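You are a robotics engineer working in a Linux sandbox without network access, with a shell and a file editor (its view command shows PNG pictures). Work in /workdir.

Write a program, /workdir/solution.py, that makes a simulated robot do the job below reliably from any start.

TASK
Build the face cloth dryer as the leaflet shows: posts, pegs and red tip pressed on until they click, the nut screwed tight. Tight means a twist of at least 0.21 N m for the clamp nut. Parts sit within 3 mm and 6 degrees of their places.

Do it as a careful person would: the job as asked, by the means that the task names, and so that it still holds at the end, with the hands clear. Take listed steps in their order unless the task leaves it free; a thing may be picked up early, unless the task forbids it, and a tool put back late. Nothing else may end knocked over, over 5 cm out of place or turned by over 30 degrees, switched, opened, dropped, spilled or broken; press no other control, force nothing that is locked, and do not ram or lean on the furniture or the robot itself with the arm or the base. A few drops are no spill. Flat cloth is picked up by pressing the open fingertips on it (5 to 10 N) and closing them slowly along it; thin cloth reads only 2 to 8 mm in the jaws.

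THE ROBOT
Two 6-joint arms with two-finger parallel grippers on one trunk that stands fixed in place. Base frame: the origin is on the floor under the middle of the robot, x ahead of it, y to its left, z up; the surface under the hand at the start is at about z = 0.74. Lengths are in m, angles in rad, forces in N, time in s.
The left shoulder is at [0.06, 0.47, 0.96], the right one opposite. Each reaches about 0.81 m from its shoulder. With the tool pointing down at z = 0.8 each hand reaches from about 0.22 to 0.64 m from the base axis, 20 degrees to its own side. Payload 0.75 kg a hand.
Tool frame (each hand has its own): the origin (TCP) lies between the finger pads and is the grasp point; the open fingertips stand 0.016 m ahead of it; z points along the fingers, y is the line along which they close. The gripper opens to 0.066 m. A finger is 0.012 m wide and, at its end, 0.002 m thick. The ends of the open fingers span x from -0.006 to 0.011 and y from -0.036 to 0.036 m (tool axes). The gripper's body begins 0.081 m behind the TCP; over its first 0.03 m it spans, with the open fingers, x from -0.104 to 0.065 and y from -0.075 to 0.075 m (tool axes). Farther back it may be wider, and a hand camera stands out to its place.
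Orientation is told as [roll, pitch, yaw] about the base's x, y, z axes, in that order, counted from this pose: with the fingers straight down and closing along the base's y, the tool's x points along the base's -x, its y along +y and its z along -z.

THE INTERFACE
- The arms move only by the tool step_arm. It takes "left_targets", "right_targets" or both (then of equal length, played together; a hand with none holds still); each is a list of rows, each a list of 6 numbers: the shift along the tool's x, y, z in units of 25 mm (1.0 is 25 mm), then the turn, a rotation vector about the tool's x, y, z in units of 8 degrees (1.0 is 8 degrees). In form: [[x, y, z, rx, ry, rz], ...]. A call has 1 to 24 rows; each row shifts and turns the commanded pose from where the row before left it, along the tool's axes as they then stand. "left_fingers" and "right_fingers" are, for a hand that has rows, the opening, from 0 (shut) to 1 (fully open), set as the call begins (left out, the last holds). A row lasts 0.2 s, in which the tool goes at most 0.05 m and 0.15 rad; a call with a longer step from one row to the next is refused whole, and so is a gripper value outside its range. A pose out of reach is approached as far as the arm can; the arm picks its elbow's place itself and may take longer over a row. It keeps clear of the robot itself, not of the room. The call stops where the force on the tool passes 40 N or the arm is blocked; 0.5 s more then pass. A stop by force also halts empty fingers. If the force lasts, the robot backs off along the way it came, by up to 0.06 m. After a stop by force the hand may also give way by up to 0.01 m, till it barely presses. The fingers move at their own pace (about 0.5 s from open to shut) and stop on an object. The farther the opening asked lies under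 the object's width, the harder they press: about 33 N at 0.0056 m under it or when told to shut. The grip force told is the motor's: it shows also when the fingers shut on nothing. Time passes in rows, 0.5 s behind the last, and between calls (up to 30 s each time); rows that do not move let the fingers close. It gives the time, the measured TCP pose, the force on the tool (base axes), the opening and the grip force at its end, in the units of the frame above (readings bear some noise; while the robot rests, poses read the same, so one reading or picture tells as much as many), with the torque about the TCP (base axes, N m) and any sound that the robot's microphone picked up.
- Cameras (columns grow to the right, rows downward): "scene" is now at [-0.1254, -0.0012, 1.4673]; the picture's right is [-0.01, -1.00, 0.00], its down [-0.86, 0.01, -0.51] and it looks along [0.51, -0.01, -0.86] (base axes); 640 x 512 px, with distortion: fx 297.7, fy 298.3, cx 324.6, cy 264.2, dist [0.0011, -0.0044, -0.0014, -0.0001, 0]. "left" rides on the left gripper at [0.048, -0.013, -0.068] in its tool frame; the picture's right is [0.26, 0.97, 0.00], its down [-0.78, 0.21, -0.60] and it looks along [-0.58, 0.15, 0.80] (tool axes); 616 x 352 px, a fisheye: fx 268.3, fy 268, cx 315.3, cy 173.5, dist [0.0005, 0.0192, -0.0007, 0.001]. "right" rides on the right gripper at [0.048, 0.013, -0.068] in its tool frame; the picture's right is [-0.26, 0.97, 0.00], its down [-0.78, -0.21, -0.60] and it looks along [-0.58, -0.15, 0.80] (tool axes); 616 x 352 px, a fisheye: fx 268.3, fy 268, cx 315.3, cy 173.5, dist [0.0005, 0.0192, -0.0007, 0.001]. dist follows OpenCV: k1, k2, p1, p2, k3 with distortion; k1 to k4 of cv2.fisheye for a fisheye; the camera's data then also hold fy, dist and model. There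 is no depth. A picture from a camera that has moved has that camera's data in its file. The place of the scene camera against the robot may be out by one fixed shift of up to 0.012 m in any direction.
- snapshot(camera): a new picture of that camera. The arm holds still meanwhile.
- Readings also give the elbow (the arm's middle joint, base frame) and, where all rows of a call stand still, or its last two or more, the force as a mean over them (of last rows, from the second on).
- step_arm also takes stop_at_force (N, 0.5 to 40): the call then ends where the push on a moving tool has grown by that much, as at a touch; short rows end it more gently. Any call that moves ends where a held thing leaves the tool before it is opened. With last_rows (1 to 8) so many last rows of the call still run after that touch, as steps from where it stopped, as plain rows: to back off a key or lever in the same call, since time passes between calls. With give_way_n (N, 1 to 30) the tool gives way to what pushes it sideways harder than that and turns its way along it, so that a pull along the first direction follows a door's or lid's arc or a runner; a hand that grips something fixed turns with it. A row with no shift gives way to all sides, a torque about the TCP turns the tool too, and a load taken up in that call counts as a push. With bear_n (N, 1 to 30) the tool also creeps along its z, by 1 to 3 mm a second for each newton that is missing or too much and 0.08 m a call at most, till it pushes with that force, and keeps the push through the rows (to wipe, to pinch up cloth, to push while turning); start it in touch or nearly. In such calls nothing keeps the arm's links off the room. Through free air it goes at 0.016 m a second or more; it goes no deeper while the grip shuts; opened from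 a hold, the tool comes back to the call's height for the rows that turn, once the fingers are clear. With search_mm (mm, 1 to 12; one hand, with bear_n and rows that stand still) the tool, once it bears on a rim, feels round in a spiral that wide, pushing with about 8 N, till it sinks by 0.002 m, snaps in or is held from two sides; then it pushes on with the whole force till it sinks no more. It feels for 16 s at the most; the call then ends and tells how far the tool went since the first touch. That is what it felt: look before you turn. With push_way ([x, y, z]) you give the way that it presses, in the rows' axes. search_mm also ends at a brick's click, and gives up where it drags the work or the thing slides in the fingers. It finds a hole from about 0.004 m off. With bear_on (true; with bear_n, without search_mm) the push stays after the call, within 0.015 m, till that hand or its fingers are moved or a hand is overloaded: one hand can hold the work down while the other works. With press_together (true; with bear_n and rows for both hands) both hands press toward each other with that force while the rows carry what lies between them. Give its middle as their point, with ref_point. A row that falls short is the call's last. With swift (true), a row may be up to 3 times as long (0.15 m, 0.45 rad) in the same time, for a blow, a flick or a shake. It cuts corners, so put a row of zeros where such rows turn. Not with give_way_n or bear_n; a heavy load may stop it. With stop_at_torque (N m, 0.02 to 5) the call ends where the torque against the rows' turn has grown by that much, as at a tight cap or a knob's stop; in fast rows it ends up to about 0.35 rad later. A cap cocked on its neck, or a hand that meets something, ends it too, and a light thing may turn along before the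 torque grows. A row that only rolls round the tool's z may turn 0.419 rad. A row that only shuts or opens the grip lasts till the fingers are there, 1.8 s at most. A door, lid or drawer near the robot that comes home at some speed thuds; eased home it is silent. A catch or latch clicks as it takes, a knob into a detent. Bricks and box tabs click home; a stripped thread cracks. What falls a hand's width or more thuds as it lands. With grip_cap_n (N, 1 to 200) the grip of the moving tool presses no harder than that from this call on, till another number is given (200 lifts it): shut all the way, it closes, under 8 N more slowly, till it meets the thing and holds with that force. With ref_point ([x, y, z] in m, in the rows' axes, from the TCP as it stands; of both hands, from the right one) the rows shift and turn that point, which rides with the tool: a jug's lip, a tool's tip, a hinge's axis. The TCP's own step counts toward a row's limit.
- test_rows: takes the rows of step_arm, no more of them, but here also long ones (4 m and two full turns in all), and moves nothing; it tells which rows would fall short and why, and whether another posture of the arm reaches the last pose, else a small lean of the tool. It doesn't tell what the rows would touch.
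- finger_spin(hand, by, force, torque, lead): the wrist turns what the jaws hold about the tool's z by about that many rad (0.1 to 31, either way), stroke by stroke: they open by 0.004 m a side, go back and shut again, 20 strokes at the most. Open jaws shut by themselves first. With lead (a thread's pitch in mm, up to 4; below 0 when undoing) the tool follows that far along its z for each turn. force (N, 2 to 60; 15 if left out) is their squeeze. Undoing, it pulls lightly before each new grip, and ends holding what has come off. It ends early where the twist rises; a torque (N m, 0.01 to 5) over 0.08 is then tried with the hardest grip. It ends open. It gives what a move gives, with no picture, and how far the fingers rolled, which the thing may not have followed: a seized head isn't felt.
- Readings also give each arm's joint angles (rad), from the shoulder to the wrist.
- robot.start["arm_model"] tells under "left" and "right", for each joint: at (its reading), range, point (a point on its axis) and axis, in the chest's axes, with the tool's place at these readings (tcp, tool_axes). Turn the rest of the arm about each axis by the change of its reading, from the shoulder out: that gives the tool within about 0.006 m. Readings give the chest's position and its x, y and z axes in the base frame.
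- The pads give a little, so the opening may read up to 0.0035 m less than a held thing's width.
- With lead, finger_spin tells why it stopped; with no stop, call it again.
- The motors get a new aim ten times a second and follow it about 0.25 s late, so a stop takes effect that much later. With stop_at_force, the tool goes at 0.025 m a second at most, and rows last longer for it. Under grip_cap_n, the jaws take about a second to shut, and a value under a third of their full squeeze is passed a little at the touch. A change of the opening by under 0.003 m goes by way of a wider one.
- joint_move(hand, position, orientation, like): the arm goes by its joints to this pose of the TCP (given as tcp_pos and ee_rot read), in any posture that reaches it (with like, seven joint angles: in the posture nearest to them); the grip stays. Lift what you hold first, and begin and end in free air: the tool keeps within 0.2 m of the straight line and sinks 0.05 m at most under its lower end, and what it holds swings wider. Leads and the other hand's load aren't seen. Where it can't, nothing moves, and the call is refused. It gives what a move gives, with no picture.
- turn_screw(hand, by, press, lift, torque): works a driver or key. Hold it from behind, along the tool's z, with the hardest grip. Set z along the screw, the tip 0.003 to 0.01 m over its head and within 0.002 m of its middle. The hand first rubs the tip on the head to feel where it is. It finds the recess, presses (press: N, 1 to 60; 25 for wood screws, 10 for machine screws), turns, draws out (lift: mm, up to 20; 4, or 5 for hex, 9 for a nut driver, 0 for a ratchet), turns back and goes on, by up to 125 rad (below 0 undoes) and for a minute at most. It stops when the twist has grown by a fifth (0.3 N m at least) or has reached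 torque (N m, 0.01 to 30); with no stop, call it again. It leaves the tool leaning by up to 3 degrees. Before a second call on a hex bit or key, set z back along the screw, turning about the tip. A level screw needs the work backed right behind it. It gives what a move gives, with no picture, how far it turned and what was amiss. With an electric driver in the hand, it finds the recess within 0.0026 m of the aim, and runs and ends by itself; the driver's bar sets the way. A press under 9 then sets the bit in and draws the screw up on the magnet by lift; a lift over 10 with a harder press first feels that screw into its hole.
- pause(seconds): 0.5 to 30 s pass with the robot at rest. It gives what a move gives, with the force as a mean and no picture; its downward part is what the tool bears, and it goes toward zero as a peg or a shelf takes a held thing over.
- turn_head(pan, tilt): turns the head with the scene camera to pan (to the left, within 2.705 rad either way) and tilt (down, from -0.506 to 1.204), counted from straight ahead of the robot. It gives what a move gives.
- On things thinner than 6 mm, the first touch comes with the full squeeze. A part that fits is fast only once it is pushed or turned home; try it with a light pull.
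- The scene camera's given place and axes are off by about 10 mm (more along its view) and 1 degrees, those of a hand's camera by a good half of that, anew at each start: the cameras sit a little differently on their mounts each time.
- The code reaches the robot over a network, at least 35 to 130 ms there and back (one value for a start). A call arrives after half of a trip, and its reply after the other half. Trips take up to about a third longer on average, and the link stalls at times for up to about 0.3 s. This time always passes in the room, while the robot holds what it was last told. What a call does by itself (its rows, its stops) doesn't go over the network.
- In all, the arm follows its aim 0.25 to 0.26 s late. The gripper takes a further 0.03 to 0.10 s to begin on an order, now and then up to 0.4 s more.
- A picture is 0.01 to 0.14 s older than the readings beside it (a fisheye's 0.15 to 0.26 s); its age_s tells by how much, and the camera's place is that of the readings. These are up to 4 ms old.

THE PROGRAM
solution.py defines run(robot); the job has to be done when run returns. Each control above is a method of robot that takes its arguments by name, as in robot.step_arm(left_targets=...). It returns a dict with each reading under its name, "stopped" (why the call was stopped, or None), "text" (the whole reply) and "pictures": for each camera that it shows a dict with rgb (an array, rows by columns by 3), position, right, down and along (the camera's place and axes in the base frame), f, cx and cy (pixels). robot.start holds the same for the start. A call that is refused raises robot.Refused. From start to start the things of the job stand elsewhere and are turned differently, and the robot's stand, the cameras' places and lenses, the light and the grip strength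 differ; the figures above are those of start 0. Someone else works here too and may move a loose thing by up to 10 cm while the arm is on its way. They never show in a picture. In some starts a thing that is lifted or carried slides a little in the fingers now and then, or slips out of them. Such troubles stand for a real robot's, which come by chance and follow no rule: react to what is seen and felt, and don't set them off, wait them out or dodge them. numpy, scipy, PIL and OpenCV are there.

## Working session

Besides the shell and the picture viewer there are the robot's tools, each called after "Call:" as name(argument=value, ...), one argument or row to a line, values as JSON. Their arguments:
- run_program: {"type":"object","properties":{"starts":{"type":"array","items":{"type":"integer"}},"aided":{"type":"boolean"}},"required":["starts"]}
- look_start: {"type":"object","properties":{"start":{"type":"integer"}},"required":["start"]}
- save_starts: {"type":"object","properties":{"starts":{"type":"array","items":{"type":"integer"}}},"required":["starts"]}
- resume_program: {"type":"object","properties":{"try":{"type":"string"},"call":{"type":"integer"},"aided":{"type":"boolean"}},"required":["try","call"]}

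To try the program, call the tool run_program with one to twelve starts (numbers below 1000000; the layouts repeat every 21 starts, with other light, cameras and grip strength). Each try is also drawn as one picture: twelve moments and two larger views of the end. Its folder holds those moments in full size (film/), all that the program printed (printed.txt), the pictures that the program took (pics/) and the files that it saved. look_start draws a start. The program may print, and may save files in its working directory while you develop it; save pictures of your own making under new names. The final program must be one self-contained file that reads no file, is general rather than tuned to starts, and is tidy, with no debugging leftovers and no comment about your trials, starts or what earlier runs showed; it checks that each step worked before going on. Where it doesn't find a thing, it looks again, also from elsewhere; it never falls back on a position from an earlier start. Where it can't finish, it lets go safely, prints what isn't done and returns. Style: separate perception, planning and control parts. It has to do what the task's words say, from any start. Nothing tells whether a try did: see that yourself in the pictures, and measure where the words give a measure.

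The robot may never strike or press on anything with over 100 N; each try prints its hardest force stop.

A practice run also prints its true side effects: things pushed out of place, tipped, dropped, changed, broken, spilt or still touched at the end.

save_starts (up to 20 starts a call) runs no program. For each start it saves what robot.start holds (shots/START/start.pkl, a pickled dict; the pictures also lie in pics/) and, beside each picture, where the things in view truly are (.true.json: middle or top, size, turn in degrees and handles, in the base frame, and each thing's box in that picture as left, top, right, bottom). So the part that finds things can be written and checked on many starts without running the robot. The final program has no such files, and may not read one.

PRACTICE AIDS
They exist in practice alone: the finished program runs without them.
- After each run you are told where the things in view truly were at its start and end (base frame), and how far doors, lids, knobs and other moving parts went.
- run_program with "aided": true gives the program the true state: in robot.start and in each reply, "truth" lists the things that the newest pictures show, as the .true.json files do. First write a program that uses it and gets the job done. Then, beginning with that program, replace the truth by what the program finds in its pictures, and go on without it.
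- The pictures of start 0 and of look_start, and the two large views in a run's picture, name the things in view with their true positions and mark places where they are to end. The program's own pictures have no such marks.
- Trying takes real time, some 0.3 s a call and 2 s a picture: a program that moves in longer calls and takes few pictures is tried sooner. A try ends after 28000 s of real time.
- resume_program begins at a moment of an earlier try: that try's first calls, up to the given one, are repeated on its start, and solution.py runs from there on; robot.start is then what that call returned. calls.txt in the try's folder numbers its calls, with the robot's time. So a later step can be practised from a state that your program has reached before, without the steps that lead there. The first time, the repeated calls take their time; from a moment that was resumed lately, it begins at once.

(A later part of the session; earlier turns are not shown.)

```bash
cd /workdir; cat src/g_parts.py src/i_control.py
```

```text
# ======================================================================
# Planning: the parts, how they are held and where they go
# ======================================================================

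def pinch(centre, closing, width, tilts, depths, lever=0.0, along=None):
    """Grasps that close on a spot, with the tool tilted about the closing line from pointing down.

    Depths tell how far the fingertips reach past the spot, in mm. The lever tells, in mm, how far a
    push along the joint's axis passes the grip; it is None where the grip is unfit for joining.
    """
    down = along if along is not None else -EZ if abs(closing[2]) < 0.5 else EX
    grasps = []
    for tilt, depth, flip in product(tilts, depths, (1, -1)):
        z, y = rot(np.multiply(closing, tilt * DEG)) @ down, np.multiply(closing, flip)
        pose = frame(np.c_[np.cross(y, z), y, z], np.multiply(centre, MM)) @ shift(*(EZ * depth * MM - FINGERTIP))
        flaw = np.inf if lever is None else lever / 30 + 0.25 * (1 + z[2])
        grasps.append((pose, width * MM, 0.5 * ramp(depth, 5, 0) ** 2, flaw))
    return grasps


def round_pinch(height, width, depths, turns=1):
    return [grasp for k in range(turns) for grasp in
            pinch((0, 0, height), rz(k * np.pi / 3 / turns) @ EY, width, (0, 10, 20, 30, 40, 50, 60), depths)]


ALL_ROUND = range(0, 360, 15)


def leaning_pinch(centre, closing, along, width, height):
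    """Weak grasps on the edges of a bar, for when the tool has to lean across it."""
    grasps = []
    for lean in np.array([-22, -12, 12, 22]) * DEG:
        across = width * np.cos(lean) + height * abs(np.sin(lean))
        grasps += [(pose, wide, 0.5 + 2 * abs(lean), flaw) for pose, wide, _, flaw in
                   pinch(centre, rot(along * lean) @ closing, across, ALL_ROUND, (0,), lever=None, along=along)]
    return grasps


def corner_pinch(centre, closing, width):
    """Shallow grasps with a corner of the fingertips, on a bar that lies on its side, for when the tool has to lean far along it."""
    return [grasp for lean, depth in ((35, -0.6), (45, -1.8), (54, -3.2)) for grasp in
            pinch(centre, closing, width, (lean, -lean, 180 + lean, 180 - lean), (depth,), lever=None, along=EY)]


def arm_grasps():
    grasps = pinch((1, 0, 5), EY, 8.6, ALL_ROUND, (1, 3.5), lever=1)
    for x in (18, 32, 46, 60, 74, 84):
        grasps += pinch((x, 0, 5), EY, 8.6, ALL_ROUND, (1, 3.5), lever=None)
        grasps += pinch((x, 0, 5), EZ, 9.9, ALL_ROUND, (1, 3), lever=x if x < 40 else None)
    grasps += pinch((0, 0, -8), EY, 9.6, ALL_ROUND, (1, 3.5), lever=None) + pinch((0, 0, -9), EX, 11.1, ALL_ROUND, (1, 3.5), lever=None)
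    grasps += pinch((94.4, 0, 16.5), EX, 6.6, ALL_ROUND, (0.5, 2.5), lever=None)
    grasps += [grasp for x in (18, 32, 48, 64, 80) for grasp in corner_pinch((x, 0, 5), EZ, 9.9)]
    return grasps + [grasp for x in (20, 48, 76) for grasp in leaning_pinch((x, 0, 5), EZ, EX, 9.9, 8.6)]


def peg_grasps():
    grasps = pinch((0, 0, 8), EY, 14.9, ALL_ROUND, (1, 4), lever=0) + pinch((7.6, 0, 8), EX, 30.3, ALL_ROUND, (1, 4), lever=3)
    for z, thick in ((-27, 9.8), (-16, 11)):
        grasps += pinch((16, 0, z), EX, thick, ALL_ROUND, (1, 4), lever=None) + corner_pinch((16, 0, z), EX, thick)
        grasps += pinch((16, 0, z), EY, 10.4, ALL_ROUND, (1, 4), lever=None)
    grasps += pinch((16, 0, 22), EX, 15, ALL_ROUND, (1, 4), lever=None) + pinch((-1, 0, 6.85), EZ, 13.7, ALL_ROUND, (1, 3), lever=None)
    return grasps + leaning_pinch((16, 0, -18), EX, EZ, 11, 10.3)


def nut_grasps():
    """Only grips along the wrist's axis can turn it."""
    aslant = [(*grasp[:3], np.inf) for grasp in round_pinch(8.5, 31, (1.5, 4))]
    return aslant + [(pose @ shift(FINGERTIP[0]), *rest) for pose, *rest in pinch((0, 0, 8.5), EY, 31, (0,), (5,))]


def post_grasps(heights):
    return [grasp for z in heights for grasp in pinch((0, 0, z), EX, 19, range(0, 105, 15), (7,), lever=z / 15)]


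class Kind:
    """A sort of part. It meets its counterpart at `entry` over its seat and is clear of it at `clear`."""

    GAP = 4.5 * MM

    def __init__(self, shape, colour, grasps, entry=0.0, clear=None, clicks=False, stands=True, spare=20, slack=2.5):
        self.shape, self.colour, self.clicks, self.stands = shape, colour, clicks, stands
        self.entry, self.clear = entry * MM, (clear or entry) * MM
        self.lift, self.slack = self.clear + spare * MM, slack * MM
        self.cloud = Cloud(np.vstack(shape.skins(max(2.5 * MM, shape.radius / 14))), 0.0)
        poses, widths, weakness, flaws = (np.array(column) for column in zip(*grasps))
        fits = self._fits(poses, widths)
        self.grips, self.widths, self.weakness, self.flaws = poses[fits], widths[fits], weakness[fits], flaws[fits]
        self.partners = {}

    def _fits(self, poses, widths):
        """Whether the fingers can come round the part to each pose and close to that width."""
        itself = [Body("", self.shape, pose=np.eye(4))]
        fits = gripper_room(poses, widths + 2 * MM, itself) > -0.5 * MM
        for back in (0, 0.012, 0.03):
            fits[fits] = gripper_room(poses[fits] @ shift(z=-back), widths[fits] + 2 * self.GAP, itself) > 2 * MM
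        return fits

    @cached_property
    def approaches(self):
        """The ways to take the part from the table: tool frames, widths, costs and the grips that they end in.

        Beside the grips themselves, the fingers may straddle a bar askew: it swings into line as they close.
        """
        ways = [(self.grips, self.widths, self.weakness, np.arange(len(self.grips)))]
        if self.shape.spine is not None:
            tips, steep = apply_each(self.grips, FINGERTIP), np.abs(self.grips[:, 1, 2])
            on_spine = apply(inv(self.shape.spine), tips)
            across = np.abs(self.grips[:, :3, 1] @ self.shape.spine[:3, 2]) < 0.1
            plain = (np.linalg.norm(on_spine[:, :2], axis=1) < 2 * MM) & across & (steep > 0.55) & (steep < 0.9)
            for angle in np.array([-52, -40, -25, 25, 40, 52]) * DEG:
                left = np.flatnonzero(plain)
                for width in np.arange(16, 57, 4) * MM:
                    poses = np.array([shift(*tips[i]) @ frame(ry(angle), ry(angle) @ -tips[i]) @ self.grips[i] for i in left]).reshape(-1, 4, 4)
                    fits = self._fits(poses, np.full(len(left), width))
                    ways.append((poses[fits], np.full(fits.sum(), width), self.weakness[left[fits]] + 0.5 + abs(angle), left[fits]))
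                    left = left[~fits]
        return [np.concatenate(column) for column in zip(*ways)]

    def flaw_of(self, grip):
        """The flaw of the listed grip that is most like this one."""
        grips = (self.shape.copies[:, None] @ self.grips).reshape(-1, 4, 4)
        apart = np.linalg.norm(apply_each(grips, FINGERTIP) - apply(grip, FINGERTIP), axis=1) / 0.03
        return self.flaws[np.argmin(apart + np.linalg.norm(grips[:, :3, :3] - grip[:3, :3], axis=(1, 2))) % len(self.grips)]


class Part(Body):
    def __init__(self, name, kind):
        super().__init__(name, kind.shape, kind.colour)
        self.kind = kind
        self.parent = self.seat = self.last_seen = self.fault = None
        self.failures = self.doubts = 0

    def lose(self):
        self.last_seen, self.pose, self.parent = self.middle, None, None


def make_parts():
    """The parts by name."""
    kinds = {
        "foot": Kind(foot_shape(), "dark", round_pinch(24, 29.2, (8,), 4)),
        "dish": Kind(dish_shape(), "teal", round_pinch(13, 39.5, (2, 4, 5.2)), 24),
        "short post": Kind(short_post_shape(), None, post_grasps((50, 75, 100)), 22, clicks=True, stands=False),
        "coupler": Kind(coupler_shape(), "teal", round_pinch(22, 26.8, (7,), 4), 16, clicks=True),
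        "threaded post": Kind(threaded_post_shape(), None, post_grasps((40, 62, 84)), 16, clicks=True, stands=False),
        "hub": Kind(hub_shape(), "white", round_pinch(29, 28, (3, 6), 4), 34.4, 70.4),
        "arm": Kind(arm_shape(), "teal", arm_grasps(), 15.9, stands=False),
        "cover": Kind(cover_shape(), "white", round_pinch(10, 36.4, (2.5, 5)), 30.1, 39.4, slack=4),
        "nut": Kind(nut_shape(), "dark", nut_grasps(), 23.4, spare=13),
        "red tip": Kind(tip_shape(), "red", round_pinch(9, 17, (2, 5)), 8.6, clicks=True),
        "peg": Kind(peg_shape(), "yellow", peg_grasps(), 10.9, clicks=True, stands=False),
    }
    return {name: [Part(name, kind) for _ in range(6 if name in ("arm", "peg") else 1)] for name, kind in kinds.items()}


# The leaflet's steps: each part, the part that it goes on, and its seats there.
STEPS = [
    ("dish", "foot", [shift(z=12 * MM)]),
    ("short post", "foot", [shift(z=14 * MM)]),
    ("coupler", "short post", [shift(z=117 * MM)]),
    ("threaded post", "coupler", [shift(z=22 * MM)]),
    ("hub", "threaded post", [shift(z=91.6 * MM)]),
    ("arm", "hub", [frame(rz(k * np.pi / 3)) @ shift(28.3 * MM, 0, 20 * MM) for k in range(6)]),
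    ("cover", "threaded post", [shift(z=122.6 * MM)]),
    ("nut", "threaded post", [shift(z=138.6 * MM)]),
    ("red tip", "threaded post", [shift(z=153.6 * MM)]),
    ("peg", "arm", [shift(94.4 * MM, 0, 9.7 * MM)]),
]


# ======================================================================
# Control: moving the arms and the fingers
# ======================================================================

UPRIGHT = np.diag([-1.0, 1, -1])
CAMERA_PLACE = np.array([47.55, 12.6, -67.8]) * MM


def mirror(side):
    """The signs that turn the joint readings of an arm into its chain's angles."""
    return np.array([-1, 1, 1, -1, 1, -1]) if side == "left" else np.ones(6)


def tool_read(reading, side):
    turn = Rotation.from_euler("xyz", reading[side + "_ee_rot"]).as_matrix()
    return frame(turn @ UPRIGHT, reading[side + "_tcp_pos"])


def make_hands(start):
    hands = []
    for side, sign in (("left", -1), ("right", 1)):
        chain = Chain(np.add(start["chest position"], start["arm_model"][side]["point"][1]))
        mount = inv(tool_read(start, side)) @ camera_frame(start["pictures"][side])
        mount[:3, 3] = CAMERA_PLACE * [1, sign, 1]
        hands.append(Hand(side, Rig(mount, chain)))
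    hands[0].other, hands[1].other = hands[1], hands[0]
    return hands


class Servo:
    """Drives one arm. Its joints are springs with friction: each stands still while its aim lies within a dead band."""

    ROW_SHIFT, ROW_TURN, ROW_ROLL = 0.044, 0.135, 0.4
    STIFFNESS = np.array([73, 250, 230, 57, 100, 6.5])
    UNSTEADINESS = np.array([1.2, 2.5, 2.5, 1.8, 1.8, 1.8]) * 1e-3
    STRAIGHT_WRIST = 0.13

    def __init__(self, link, hand):
        self.link, self.hand, self.chain = link, hand, hand.rig.chain
        self.learnt = np.zeros((2, 6))
        self.forget_aim()

    def dead_band(self, q):
        """Aim less reading, for joints that go down (first row) and up (second row); the hand's weight shifts and widens it."""
        lever = self.chain.jacobian(q, apply(self.chain.tool(q), EZ * -0.1))[2]
        half = [1.5, 1, 8, 2, 2.5, 2] + np.abs(lever) * [0, 26, 0, 20, 0, 0]
        return (lever * [0, 41, 24, 60, 50, 0] + [-half, half]) * 1e-3 + self.learnt

    def _lead(self, q, going):
        """The aim that takes each joint to q as it goes down (-1), stands (0) or goes up (1)."""
        down, up = self.dead_band(q)
        return q + (up + down) / 2 + going * (up - down) / 2

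    def forget_aim(self):
        """After a stop, the robot has set an aim of its own."""
        self.aim, self.aim_known = self._lead(self.hand.joints, 0), False

    def _jump(self, aim):
        """Set the aim by a move of the joints; False if that is refused."""
        T = self.chain.tool(aim)
        try:
            reply = self.link.call("joint_move", hand=self.hand.name, position=T[:3, 3].tolist(),
                                   orientation=Rotation.from_matrix(T[:3, :3] @ UPRIGHT).as_euler("xyz").tolist(),
                                   like=np.insert(aim * mirror(self.hand.name), 2, 0).tolist())
        except self.link.robot.Refused:
            return False
        self.aim, self.aim_known = aim, True
        if reply["stopped"]:
            self.forget_aim()
        self.link.check_loads()
        return self.aim_known

    def _step(self, rows, opening=None, **options):
        """Tell why the rows were not all played, if so."""
        side = self.hand.name
        if opening is not None:
            options[side + "_fingers"] = float(np.clip(opening / WIDE_OPEN, 0, 1))
        reply = self.link.call("step_arm", **{side + "_targets": np.asarray(rows, float).tolist()}, **options)
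        stopped = reply["stopped"] or ("out of reach" if "out of reach" in reply["text"] else None)
        if stopped:
            self.forget_aim()
        self.link.check_loads()
        return stopped

    def _play(self, aims, opening=None, **options):
        """Lead the aim through these postures in rows that are short enough; tell why it stopped, if it did."""
        if not self.aim_known:
            self._jump(self.aim)
        poses = [self.chain.tool(self.aim)]
        for start, end in zip([self.aim] + list(aims), aims):
            for count in range(int(np.abs(end - start).max() / 0.2) + 1, 200):
                way = self.chain.links(np.linspace(start, end, count + 1))[2]
                steps = np.array([offset(a, b) for a, b in zip(way[1:], way)])
                if (np.linalg.norm(steps.reshape(-1, 2, 3), axis=2) < [self.ROW_SHIFT, self.ROW_TURN]).all():
                    break
            poses += list(way[1:])
        steps = [inv(a) @ b for a, b in zip(poses, poses[1:])]
        rows = [np.r_[step[:3, 3] / 0.025, rotvec(step[:3, :3]) / (8 * DEG)] for step in steps]
        self.aim = aims[-1]
        for first in range(0, len(rows), 24):
            stopped = self._step(rows[first:first + 24], None if first else opening, **options)
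            if stopped:
                return stopped
        return None

    def _glide(self, aim, opening):
        """Lead the aim straight to a posture; by the joints while the wrist is too straight for rows."""
        start, way = self.aim, aim - self.aim
        enter, leave = np.sort((np.array([-1, 1]) * self.STRAIGHT_WRIST - start[4]) / (way[4] or 1e-9)).clip(0, 1)
        if enter == leave:
            return self._play([aim] * 2, opening)
        stopped = self._play([start + enter * way], opening) if enter or opening is not None else None
        for share in np.linspace(enter, leave, int((leave - enter) * np.abs(way).max() / 0.5) + 2)[1:]:
            if not stopped and not self._jump(start + share * way):
                stopped = self._play([start + share * way]) if self.aim_known else "a move of the joints failed"
        return stopped or (self._play([aim] * 2) if leave < 1 else None)

    def follow(self, path, opening=None):
        """Go along a path of postures through free air; tell why it stopped, if it did."""
        self.learnt *= 0.5
        for before, q in zip([self.hand.joints] + path, path):
            stopped, opening = self._glide(self._lead(q, np.sign(q - before)), opening), None
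            if stopped:
                return stopped
        return None

    def _postures(self, tools):
        postures = [self.hand.joints]
        for tool in tools:
            postures.append(self.hand.toward(tool, postures[-1]))
        return np.array(postures)

    def line(self, goal, step=0.012, opening=None, force=(0, 0, 0)):
        """Move the tool straight to a frame, perhaps bearing with a force meanwhile; tell why it stopped, if it did."""
        hand = self.hand
        twist = offset(goal, hand.tool)
        count = int(max(np.linalg.norm(twist[:3]) / step, np.linalg.norm(twist[3:]) / 0.1)) + 1
        postures = self._postures([nudge(hand.tool, twist * i / count) for i in range(1, count + 1)])
        going = np.clip(np.diff(postures, axis=0) * count / 2e-3, -1, 1)
        aims = [self._lead(q, sense) + force @ self.chain.jacobian(q, self.chain.tool(q)[:3, 3])[:3] / self.STIFFNESS
                for q, sense in zip(postures[1:], going)]
        return self._play(aims + aims[-1:], opening)

    def _correction(self, goal, tolerance, point):
        """The joints' steps toward a frame, and the miss in units of the tolerance along x, y and z of the base.

        A joint that moves brings in its own unsteadiness, so only those move that gain more than that.
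        """
        hand, weights = self.hand, 1 / np.r_[tolerance, [0.9 * DEG] * 3]
        miss = weights * np.r_[apply(goal, point) - apply(hand.tool, point), offset(goal, hand.tool)[3:]]
        effects = weights[:, None] * self.chain.jacobian(hand.joints, apply(hand.tool, point))
        moving = np.array(list(product((0, 1), repeat=6)))
        steps = np.linalg.pinv(effects * moving[:, None], rcond=3e-3) @ miss * moving
        left = ((steps @ effects.T - miss) ** 2).sum(1) + moving @ ((effects * self.UNSTEADINESS) ** 2).sum(0)
        return steps[1 + left[1:].argmin()], np.linalg.norm(miss)

    def settle(self, goal, tolerance, tries=3, point=FINGERTIP):
        """In free air, correct until a point of the tool is where the goal puts it, and learn the dead bands meanwhile."""
        for _ in range(tries):
            step, miss = self._correction(goal, tolerance, point)
            if miss < 1:
                break
            q, going = self.hand.joints + step, np.sign(step)
            aim = self._lead(q, going)
            if not self._jump(aim) and self._play([aim] * 2):
                raise Trouble(f"the {self.hand.name} hand is blocked")
            self.learnt += np.clip(q - self.hand.joints, -0.012, 0.012) * (0.45 * np.abs(going) + np.outer([-0.1, 0.1], going))

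    def touch(self, goal, tolerance, point):
        """Make a short, exact move that may end in a light touch."""
        step, _ = self._correction(goal, tolerance, point)
        return self._play([self._lead(self.hand.joints + share * step, np.sign(step)) for share in (0.5, 1, 1)])

    def press(self, point, forces, ways, tool=None):
        """Push through a point with one force after another, by aiming past a tool frame or the present one.

        Each force comes with the way in which the work may yield, and the joints' friction is made up for along that way.
        """
        q = self.hand.joints if tool is None else self._postures([tool])[1]
        effects = self.chain.jacobian(q, point)
        going = np.clip(ways @ np.linalg.pinv(effects, rcond=1e-2)[:, :3].T / 0.7, -1, 1)
        return self._play(self._lead(q, going) + forces @ effects[:3] / self.STIFFNESS)

    def relax(self):
        """Take the strain out of an arm that is held by what it grips or touches."""
        self._play([self._lead(self.hand.joints, 0)] * 2)

    def roll(self, angle, step=ROW_ROLL, **options):
        """Turn the wrist about the tool's axis; tell why it stopped, if it did."""
        if not self.aim_known:
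            self._jump(self.aim)
        count = min(int(abs(angle) / step) + 1, 23)
        self.aim = self.aim + [0, 0, 0, 0, 0, angle]
        return self._step([[0, 0, 0, 0, 0, angle / count / (8 * DEG)]] * count + [[0] * 6], **options)

    def twist(self, torque):
        """Bear on about the tool's axis; tell whether the work stands still under that torque."""
        aim = self._lead(self.hand.joints, np.eye(6)[5])
        for _ in range(5):
            self._play([aim] * 3)
            felt = -self.hand.tool[:3, 2] @ self.link.reading[self.hand.name + "_wrist_torque"]
            note("  twist %.3f" % felt, self.hand.joints[5])
            if felt > torque:
                return True
            aim = aim + np.eye(6)[5] * (1.15 * torque - felt) / self.STIFFNESS[5]
        return False

    def fingers(self, opening, **options):
        self._step(np.zeros((1, 6)), opening, **options)


class Link:
    """Passes calls to the robot and keeps the hands' state in step with its readings.

    The tool's reading is steadier than those of the joints, but has a constant bias, which the
    camera's place that comes with a picture is free of.
    """

    def __init__(self, robot, hands):
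        self.robot, self.hands, self.reading = robot, hands, robot.start
        self.clicks = 0
        self.biases = {hand: [] for hand in hands}
        for hand in hands:
            self._learn_bias(hand, robot.start["pictures"][hand.name])

    def _update(self, hand, tool):
        angles = np.delete(self.reading[hand.name + "_joint angles"], 2) * mirror(hand.name)
        exact = hand.rig.chain.nearest(tool, angles)
        hand.joints = exact if np.isfinite(exact).all() else angles
        hand.opening = self.reading[hand.name + "_opening"]
        if hand.load:
            hand.load.pose = hand.tool @ inv(hand.grip)

    def _learn_bias(self, hand, data):
        tool = camera_frame(data) @ inv(hand.rig.nominal_mount)
        self.biases[hand].append((tool_read(self.reading, hand.name) - tool)[:3, 3])
        self._update(hand, tool)

    def _listen(self, reply):
        self.clicks += any(sound in str(reply.get("heard")) for sound in ("snap", "click"))
        return reply

    def call(self, control, **arguments):
        self.reading = reply = getattr(self.robot, control)(**arguments)
        self._listen(reply)
        note("     ", control, extra(reply)) if extra(reply) else None
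        for hand in self.hands:
            self._update(hand, shift(*-np.median(self.biases[hand], 0)) @ tool_read(reply, hand.name))
        return reply

    def check_loads(self):
        for hand in self.hands:
            if hand.load and hand.opening < hand.width - 6 * MM:
                part, hand.load = hand.load, None
                part.lose()
                raise Trouble(f"the {part.name} slipped out of the {hand.name} hand")

    def picture(self, hand):
        data = self._listen(self.robot.snapshot(camera=hand.name))["pictures"][hand.name]
        self._learn_bias(hand, data)
        return Picture(data, hand.rig, hand.joints, hand.opening, hand.other.bodies())

    def scene_picture(self, rig=None):
        data = self._listen(self.robot.snapshot(camera="scene"))["pictures"]["scene"]
        arms = [body for hand in self.hands for body in hand.bodies()]
        return Picture(data, rig or Rig(camera_frame(data)), other_hands=arms)


class Mover:
    """Takes the arms through free air, round the things and round each other."""

    def __init__(self, link, world, rng):
        self.world, self.rng = world, rng
        self.servos = {hand: Servo(link, hand) for hand in world.hands}

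    def _get_clear(self, hand, obstacles):
        """Draw a hand back or up if that gives it more room."""
        tools = np.array([shift(z=up) @ hand.tool @ shift(z=-back) for up, back in ((0, 0), (0, 0.03), (0.03, 0), (0.03, 0.03), (0.07, 0))])
        postures = np.nan_to_num(hand.nearest(tools, hand.joints))
        best = np.where(np.isfinite(hand.strain(postures)), hand.room(postures, obstacles, 12 * MM), -1).argmax()
        if best:
            self.servos[hand].line(tools[best])

    def _plan(self, hand, goal, opening, obstacles, may_send_away):
        """A free path, and whether the fingers may take their opening at once."""
        remedies = [lambda: self.rest(hand.other)] * may_send_away + [lambda: self._get_clear(hand, obstacles + hand.other.bodies())]
        while True:
            present, path = hand.opening, None
            at_once = opening is not None and (opening < present or hand.room(hand.joints[None], obstacles, 0.04)[0] > 0.03)
            hand.opening = max(opening, present) if at_once else present
            if len(remedies) < 2 or hand.room(goal[None], hand.other.bodies())[0] > 15 * MM:
                for strict in (True, False):
                    path = path or find_path(hand, goal, obstacles + hand.other.bodies(), self.world.front_edge, self.rng, strict)
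            hand.opening = present
            if path:
                return path, at_once
            if not remedies:
                raise Trouble(f"there is no free way for the {hand.name} arm")
            remedies.pop(0)()

    def travel(self, hand, goal, opening=None, also_avoid=(), may_send_away=True):
        for _ in range(3):
            path, at_once = self._plan(hand, goal, opening, self.world.obstacles(hand.load) + list(also_avoid), may_send_away)
            stopped = self.servos[hand].follow(path, opening if at_once else None)
            if not stopped:
                if opening is not None and not at_once:
                    self.servos[hand].fingers(opening)
                return
        raise Trouble(f"the {hand.name} arm stopped on its way: {stopped}")

    def rest(self, hand):
        if np.abs(hand.joints - hand.rest).max() > 0.1:
            self.travel(hand, hand.rest, may_send_away=False)

    def make_room(self, hand, postures):
        """Send the other arm to rest if it is near any of these postures."""
        if hand.room(np.array(postures), hand.other.bodies()).min() < 25 * MM:
            self.rest(hand.other)
```

```bash
cd /workdir; sed -n 280,350p src/k_task.py; cat src/j_scout.py
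```

```text
            for share in np.linspace(0.1, 1, 10):
                ends = shift(*way * share) @ choices.poses @ foot.kind.grips
                postures, before = hand.nearest(ends, postures), postures
                costs += np.where(np.abs(postures - before).max(1) < 0.4, 0.15 * hand.strain(postures), np.inf)
            costs += np.where(gripper_room(ends, WIDE_OPEN, self.world.obstacles(foot)) > 5 * MM, 0, np.inf)
            best = min(best, (costs.min(), choices, costs.argmin()), key=lambda option: option[0])
        if not np.isfinite(best[0]):
            raise Trouble("no hand can slide the foot")
        if not self.take(foot, *best[1:]):
            return
        hand = best[1].hand
        servo, goal, level = self.servos[hand], shift(*way) @ hand.tool, foot.pose
        try:
            servo.line(goal)
            for force in np.arange(4, 22, 1.5):
                left = (goal - hand.tool)[:3, 3] * [1, 1, 0]
                if left @ unit(way) < 3 * MM or servo.press(foot.middle, force * unit([way] * 2), unit([left] * 2), goal):
                    break
            servo.relax()
        finally:
            self.let_go(hand, 8 * MM)
            foot.pose = shift(*(foot.pose[:2, 3] - level[:2, 3])) @ level
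        share, = self.scout.measure([self.link.picture(hand)], {foot: spread([5, 5, 0.5], [0.2, 0.2, 12])})
        note("  foot %.2f" % share, foot.pose[:3, 3])
        if share < 0.8 * self.scout.SURE:
            foot.lose()
            raise Trouble("the foot is not where it was slid to")

    # ---- joining

    def add(self, name, places):
        """Join one more part of this name at one of the places."""
        hand = self.fetch(self.world.parts[name], places)
        (Screwing if name == "nut" else Joining)(self, hand, places).run()

    # ---- the whole job

    def next_step(self):
        """Do the next thing that the leaflet asks for; False if there is none."""
        world = self.world
        if not world.surveyed:
            self.scout.survey()
            world.surveyed = True
        elif not world.foot_placed:
            self.place_foot()
            world.foot_placed = True
        elif world.open_steps():
            self.add(*world.open_steps()[0])
        else:
            return False
        return True

    def recover(self, troubles):
        """Put down what is not wanted or keeps failing in its present grip, and look for what is missing."""
        world = self.world
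        if world.surveyed and world.open_steps():
            wanted = world.open_steps()[0][0] if world.foot_placed else "foot"
            for hand in world.hands:
                if hand.load and (hand.load.name != wanted or troubles % 3 == 0):
                    self.put_down(hand, [])
            self.scout.search_missing(wanted)
            if world.foot.pose is None:
                raise Trouble("the foot is not to be found")

    def finish(self):
        """Leave the hands empty and clear, and tell what is not done."""
        world = self.world
        for hand in sorted(world.hands, key=lambda hand: not hand.load):
            try:
                if hand.load:
                    self.put_down(hand, [])


# ======================================================================
# Looking: taking pictures where they are needed, and keeping the world up to date
# ======================================================================

def held_doubt(hand):
    """How far a held part may lie from where it is thought to: it can slide on the pads and turn between them."""
    tool = hand.tool
    to_middle = about_origin(apply(tool, FINGERTIP) - hand.load.middle)
    return to_middle @ spread([3, 1, 3], [4, 8, 2.5], tool[:3, :3]) @ to_middle.T


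def square_up(hand):
    """Lay the pads flat on a part that is held for joining, with its axis along or across them; tell the doubt that is left."""
    part, closing, tip = hand.load, hand.tool[:3, 1], apply(hand.tool, FINGERTIP)
    axis = part.pose[:3, 2]
    along = abs(axis @ closing) > 0.7
    across = hand.tool[:3, 2] if along else unit(axis - closing * (axis @ closing))
    part.pose = frame(turn_onto(axis, closing * np.sign(axis @ closing) if along else across), tip) @ shift(*-tip) @ part.pose
    hand.grip, to_middle = inv(part.pose) @ hand.tool, about_origin(tip - part.middle)
    turns = [0.7, 8, 0.7 if along else 3]
    return to_middle @ spread([3, 0.7, 3], turns, np.c_[np.cross(closing, across), closing, across]) @ to_middle.T


class Scout:
    SURE, PLAIN = 0.45, 0.57

    def __init__(self, link, world, planner, mover, rng):
        self.link, self.world, self.planner, self.mover, self.rng = link, world, planner, mover, rng
        self.overview = None
        self.lenses = {hand: Picture(link.robot.start["pictures"][hand.name], hand.rig, hand.joints, WIDE_OPEN)
                       for hand in world.hands}

    def _layer(self, height):
        """An obstacle that stands for all that may lie on the table unseen."""
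        return Body("unseen", slab_shape(0, 700, 0, 1500, -20, height), pose=self.world.table.pose)

    def _corners(self):
        world = self.world
        return (np.array([world.front_edge - 0.01, world.table.pose[1, 3] + 0.02]),
                np.array([world.rack.middle[0] + 0.27, world.board.middle[1] + 0.3]))

    def survey(self):
        """Find the boards, learn the errors of both arms and their cameras, and find every part."""
        world = self.world
        for hand in world.hands:
            self.mover.travel(hand, hand.rest, WIDE_OPEN, [self._layer(150)], may_send_away=False)
        self.overview = self._find_furniture()
        pictures = self._tour(*self._corners(), 16)
        self._calibrate(pictures, self.overview)
        self._find(pictures, *self._corners())
        every = [body for body in world.things(world.leaflet) if body.colour]
        Fit(pictures, {body: spread(3, 5) if isinstance(body, Part) else spread([3, 3, 0.3], [0.1, 0.1, 1]) for body in every},
            world.things(*every), rigs=[hand.rig for hand in world.hands]).run((), (2, 1.5, 1.2))
        if self.missing():
            self._search(*self._corners(), 12)

    def _find_furniture(self):
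        world = self.world
        for pan, tilt in ((-0.1, 0.95), (-0.1, 0.8), (0.1, 1.05)):
            self.link.call("turn_head", pan=pan, tilt=tilt)
            picture = self.link.scene_picture()
            balance_white(picture.rig, [picture], world.height)
            boards = self._boards_in(picture)
            if not boards:
                continue
            world.board.pose, world.rack.pose = (board.pose for board in boards)
            world.leaflet.pose = find_leaflet(picture, world.leaflet.shape, world.height, world.rack.pose)
            corner = self._table_corner([picture])
            if corner is not None and world.leaflet.pose is not None:
                world.set_table(corner @ shift(y=15 * MM))
                self._expect_posts()
                return picture
        raise Trouble("the table and its two boards are not to be seen")

    def _boards_in(self, picture):
        """Copies of the board and of the rack, placed where the picture shows them; none if it does not."""
        world = self.world
        boards = [body.moved(middle @ shift(*-body.shape.middle[:2]))
                  for body, middle in zip((world.board, world.rack), find_boards(picture, world.height) or ())]
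        if boards:
            Fit([picture], {body: spread([12, 12, 0.5], [0.1, 0.1, 2]) for body in boards}, steady=True).run((8, 5, 3), (2, 1.5))
        return boards

    def _table_corner(self, pictures):
        """The frame at the table's near right corner, or None."""
        x, y, z = *self.world.rack.pose[:2, 3], self.world.height
        front = find_table_edge(pictures, shift(x - 0.08, y, z), (-0.3, 0.6))
        side = find_table_edge(pictures, frame(rz(np.pi / 2), (x, y - 0.42, z)), (-0.4, 0.04))
        return None if front is None or side is None else front @ shift(y=apply(inv(front), side[:3, 3])[1])

    def _expect_posts(self):
        for name, y in (("short post", 0.0), ("threaded post", -60 * MM)):
            self.world.parts[name][0].pose = self.world.board.pose @ frame(rz(np.pi / 2), (0, y, 0))

    def _tour(self, low, high, count):
        """Pictures of a stretch of the table, from the hands that hold nothing."""
        world, unseen = self.world, [self._layer(55)]
        hands = [hand for hand in world.hands if not hand.load]
        cells = grid([*low, world.height], [*high, world.height], max(np.max(high - low) / 45, 0.01)).reshape(-1, 3)
        pictures = []
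        for hand, postures in self.planner.survey_views(hands, self.lenses, cells, count, world.obstacles() + unseen).items():
            for q in postures:
                try:
                    self.mover.make_room(hand, [q])
                    self.mover.travel(hand, q, WIDE_OPEN, unseen)
                    pictures.append(self.link.picture(hand))
                except Trouble as trouble:
                    print("a view is left out:", trouble)
            if postures:
                self.mover.rest(hand)
        return pictures

    def _calibrate(self, pictures, overview):
        """Fit the rigs to the fingers and the boards, then the other fixed things to the pictures."""
        world, rigs = self.world, [hand.rig for hand in self.world.hands]
        for rig in rigs:
            own = [picture for picture in pictures if picture.rig is rig]
            balance_white(rig, own, world.height)
            Fit(own[:4], {}, rigs=[rig], steady=True).run((40, 25, 15, 8), (4, 3, 2))
            for picture in own:
                picture.refresh()
            balance_white(rig, own, world.height)
        boards = {body: spread([15, 15, 0.3], [0.1, 0.1, 2]) for body in (world.board, world.rack)}
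        Fit(pictures, boards, rigs=rigs).run((50, 35, 20, 12, 8, 5), (4, 3, 2, 1.5, 1.2))
        Fit(pictures, {world.leaflet: spread([20, 20, 0.5], [0.1, 0.1, 3])}, steady=True).run((25, 15, 8, 4), (3, 2))
        Fit([overview], {body: spread(0.1, 0.01) for body in boards}, rigs=[overview.rig], steady=True).run((12, 8, 5, 3), (2, 1.5))
        corner = self._table_corner(pictures + [overview])
        if corner is not None:
            world.set_table(corner)
        self._expect_posts()
        for name in ("short post", "threaded post"):
            post = world.parts[name][0]
            Fit(best_pictures(pictures, post, 5), {post: spread([1.5, 1.5, 0.7], [1, 1, 2])}, world.things(post)).run()
        for lens in self.lenses.values():
            lens.refresh()

    def _find(self, pictures, low, high):
        """Look for all parts that have no known place."""
        world = self.world
        finder = Finder(pictures, world.things(), world.height, self.rng)
        for name in ("foot", "dish", "hub", "cover", "coupler", "red tip", "nut", "peg", "arm"):
            missing = [part for part in world.parts[name] if part.pose is None]
            if missing:
                near = np.maximum(low, [world.front_edge + 0.01, -9]) if missing[0].colour == "dark" else low
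                finder.find(missing, near, high, upright=missing[0].kind.stands)

    def missing(self):
        return [part for parts in self.world.parts.values() for part in parts if part.pose is None]

    def _search(self, low, high, count):
        """Look for the missing parts on a stretch of the table, from new viewpoints."""
        low, high = np.maximum(low, self._corners()[0]), np.minimum(high, self._corners()[1])
        if (high > low).all():
            note(" search", [part.name for part in self.missing()], low, high)
            self._find(self._tour(low, high, count), low, high)

    def _follow_boards(self):
        """If someone has moved a board, measure it anew, with all that lay on it."""
        world = self.world
        for hand in world.hands:
            self.mover.rest(hand)
        picture = self.link.scene_picture(self.overview.rig)
        for board, seen in zip((world.board, world.rack), self._boards_in(picture)):
            change, others = seen.pose @ inv(board.pose), world.built()
            corners = apply(board.pose, board.shape.corners[-1])
            note(" board", board.name, np.abs(apply(change, corners) - corners).max(), support([picture], seen, others), support([picture], board, others))
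            if np.abs(apply(change, corners) - corners).max() < 12 * MM or (
                    support([picture], seen, others)[0] < support([picture], board, others)[0] + 0.1):
                continue
            lying = world.loose(*(hand.load for hand in world.hands))
            riders = [part for part in lying if ground_at(part.middle[None], [board], 0.0)[0]]
            for body in [board] + riders:
                body.pose = change @ body.pose
            low, high = board.middle[:2] - 0.22, board.middle[:2] + 0.22
            pictures = self._tour(np.maximum(low, self._corners()[0]), high, 10)
            Fit(pictures, {board: spread([8, 8, 0.3], [0.1, 0.1, 1.5])}, steady=True).run((20, 12, 8, 5), (3, 2, 1.5, 1.2))
            for part in riders:
                part.pose = board.pose @ inv(seen.pose) @ part.pose
            for part in lying:
                if part.colour and (np.abs(part.middle - board.middle) < 0.21).all():
                    part.pose = None
            self._find(pictures, np.maximum(low, self._corners()[0]), high)

    def search_missing(self, wanted):
        """Look for parts that were just lost, first near by; and all over the table if none of the wanted name is at hand."""
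        world = self.world
        lost = [part for part in self.missing() if part.last_seen is not None]
        if lost or not any(hand.load for hand in world.hands):
            self._follow_boards()
        for part in lost:
            if part.pose is None:
                self._search(part.last_seen[:2] - 0.14, part.last_seen[:2] + 0.14, 5)
            part.last_seen = None
        spare = [part for part in world.parts[wanted] if part.pose is not None and not part.parent]
        if not spare or world.foot.pose is None or any(part.pose is None for part in lost):
            self._search(*self._corners(), 12)

    def measure(self, pictures, doubts, anchor=0, reconsider=False):
        """Fit bodies to the pictures, exactly so in one picture's frame; tell how well each is confirmed."""
        others = self.world.things(*(member for body in doubts for member in body.members))
        Fit(pictures, doubts, others, anchor=pictures[anchor], jitter=7).lock_on(self.rng).run((), (1.5, 1.2, 1.2))
        for body in doubts:
            if reconsider and body.shape.spine is not None:
                Judge(pictures, body, others).reconsider(body)
            if body.shape.symmetry == 6 and len(body.members) == 1:
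                body.pose = body.pose @ frame(rz(turn_of_holes(pictures, body, others + list(doubts))))
        return [support(pictures, body, others + list(doubts))[0] for body in doubts]

    def measure_joined(self, pictures, part, guide):
        """Fit a part and the guide that it is in as one body, then each by itself within the joint's play."""
        pair, relative = together(guide.members + [part]), inv(guide.pose) @ part.pose
        self.measure(pictures, {pair: spread(3, [1, 1, 3])})
        guide.pose, part.pose = pair.pose, pair.pose @ relative
        return self.measure(pictures, {part: spread([0.7, 0.7, 2.5], [2, 2, 3]), guide: spread([0.5, 0.5, 1.5], 0.3)})

    def measure_crown(self, pictures):
        """Measure the threaded post with all that it carries, which turns a little in its joints."""
        post = self.world.parts["threaded post"][0]
        crown = together(self.world.above(post))
        share, = self.measure(pictures, {crown: spread([3, 3, 2], [1, 1, 8])})
        note("  crown %.2f" % share, fmt(offset(crown.pose, post.pose)))
        if share > 0.8 * self.SURE:
            self.world.correct(post, crown.pose)

    def watch(self, hand, points, acting, postures):
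        """Bring a hand to where it sees these points, clear of the acting hand in all those postures."""
        world = self.world
        sweep = [body for q in postures for body in acting.bodies(q)]
        blockers = acting.bodies(postures[0]) + [body for body in world.things(acting.load) if body.middle[2] > 0.8]
        eye = (acting.rig.tool(postures[0]) @ acting.rig.mount)[:3, 3]
        for depth in (0.1, 0.15, 0.25):
            q = self.planner.best_view(hand, points, blockers, world.obstacles() + sweep, eye, depth)
            try:
                if q is not None:
                    self.mover.travel(hand, q, WIDE_OPEN, may_send_away=False)
                    return True
            except Trouble as trouble:
                print("a view is left out:", trouble)
        return False
```

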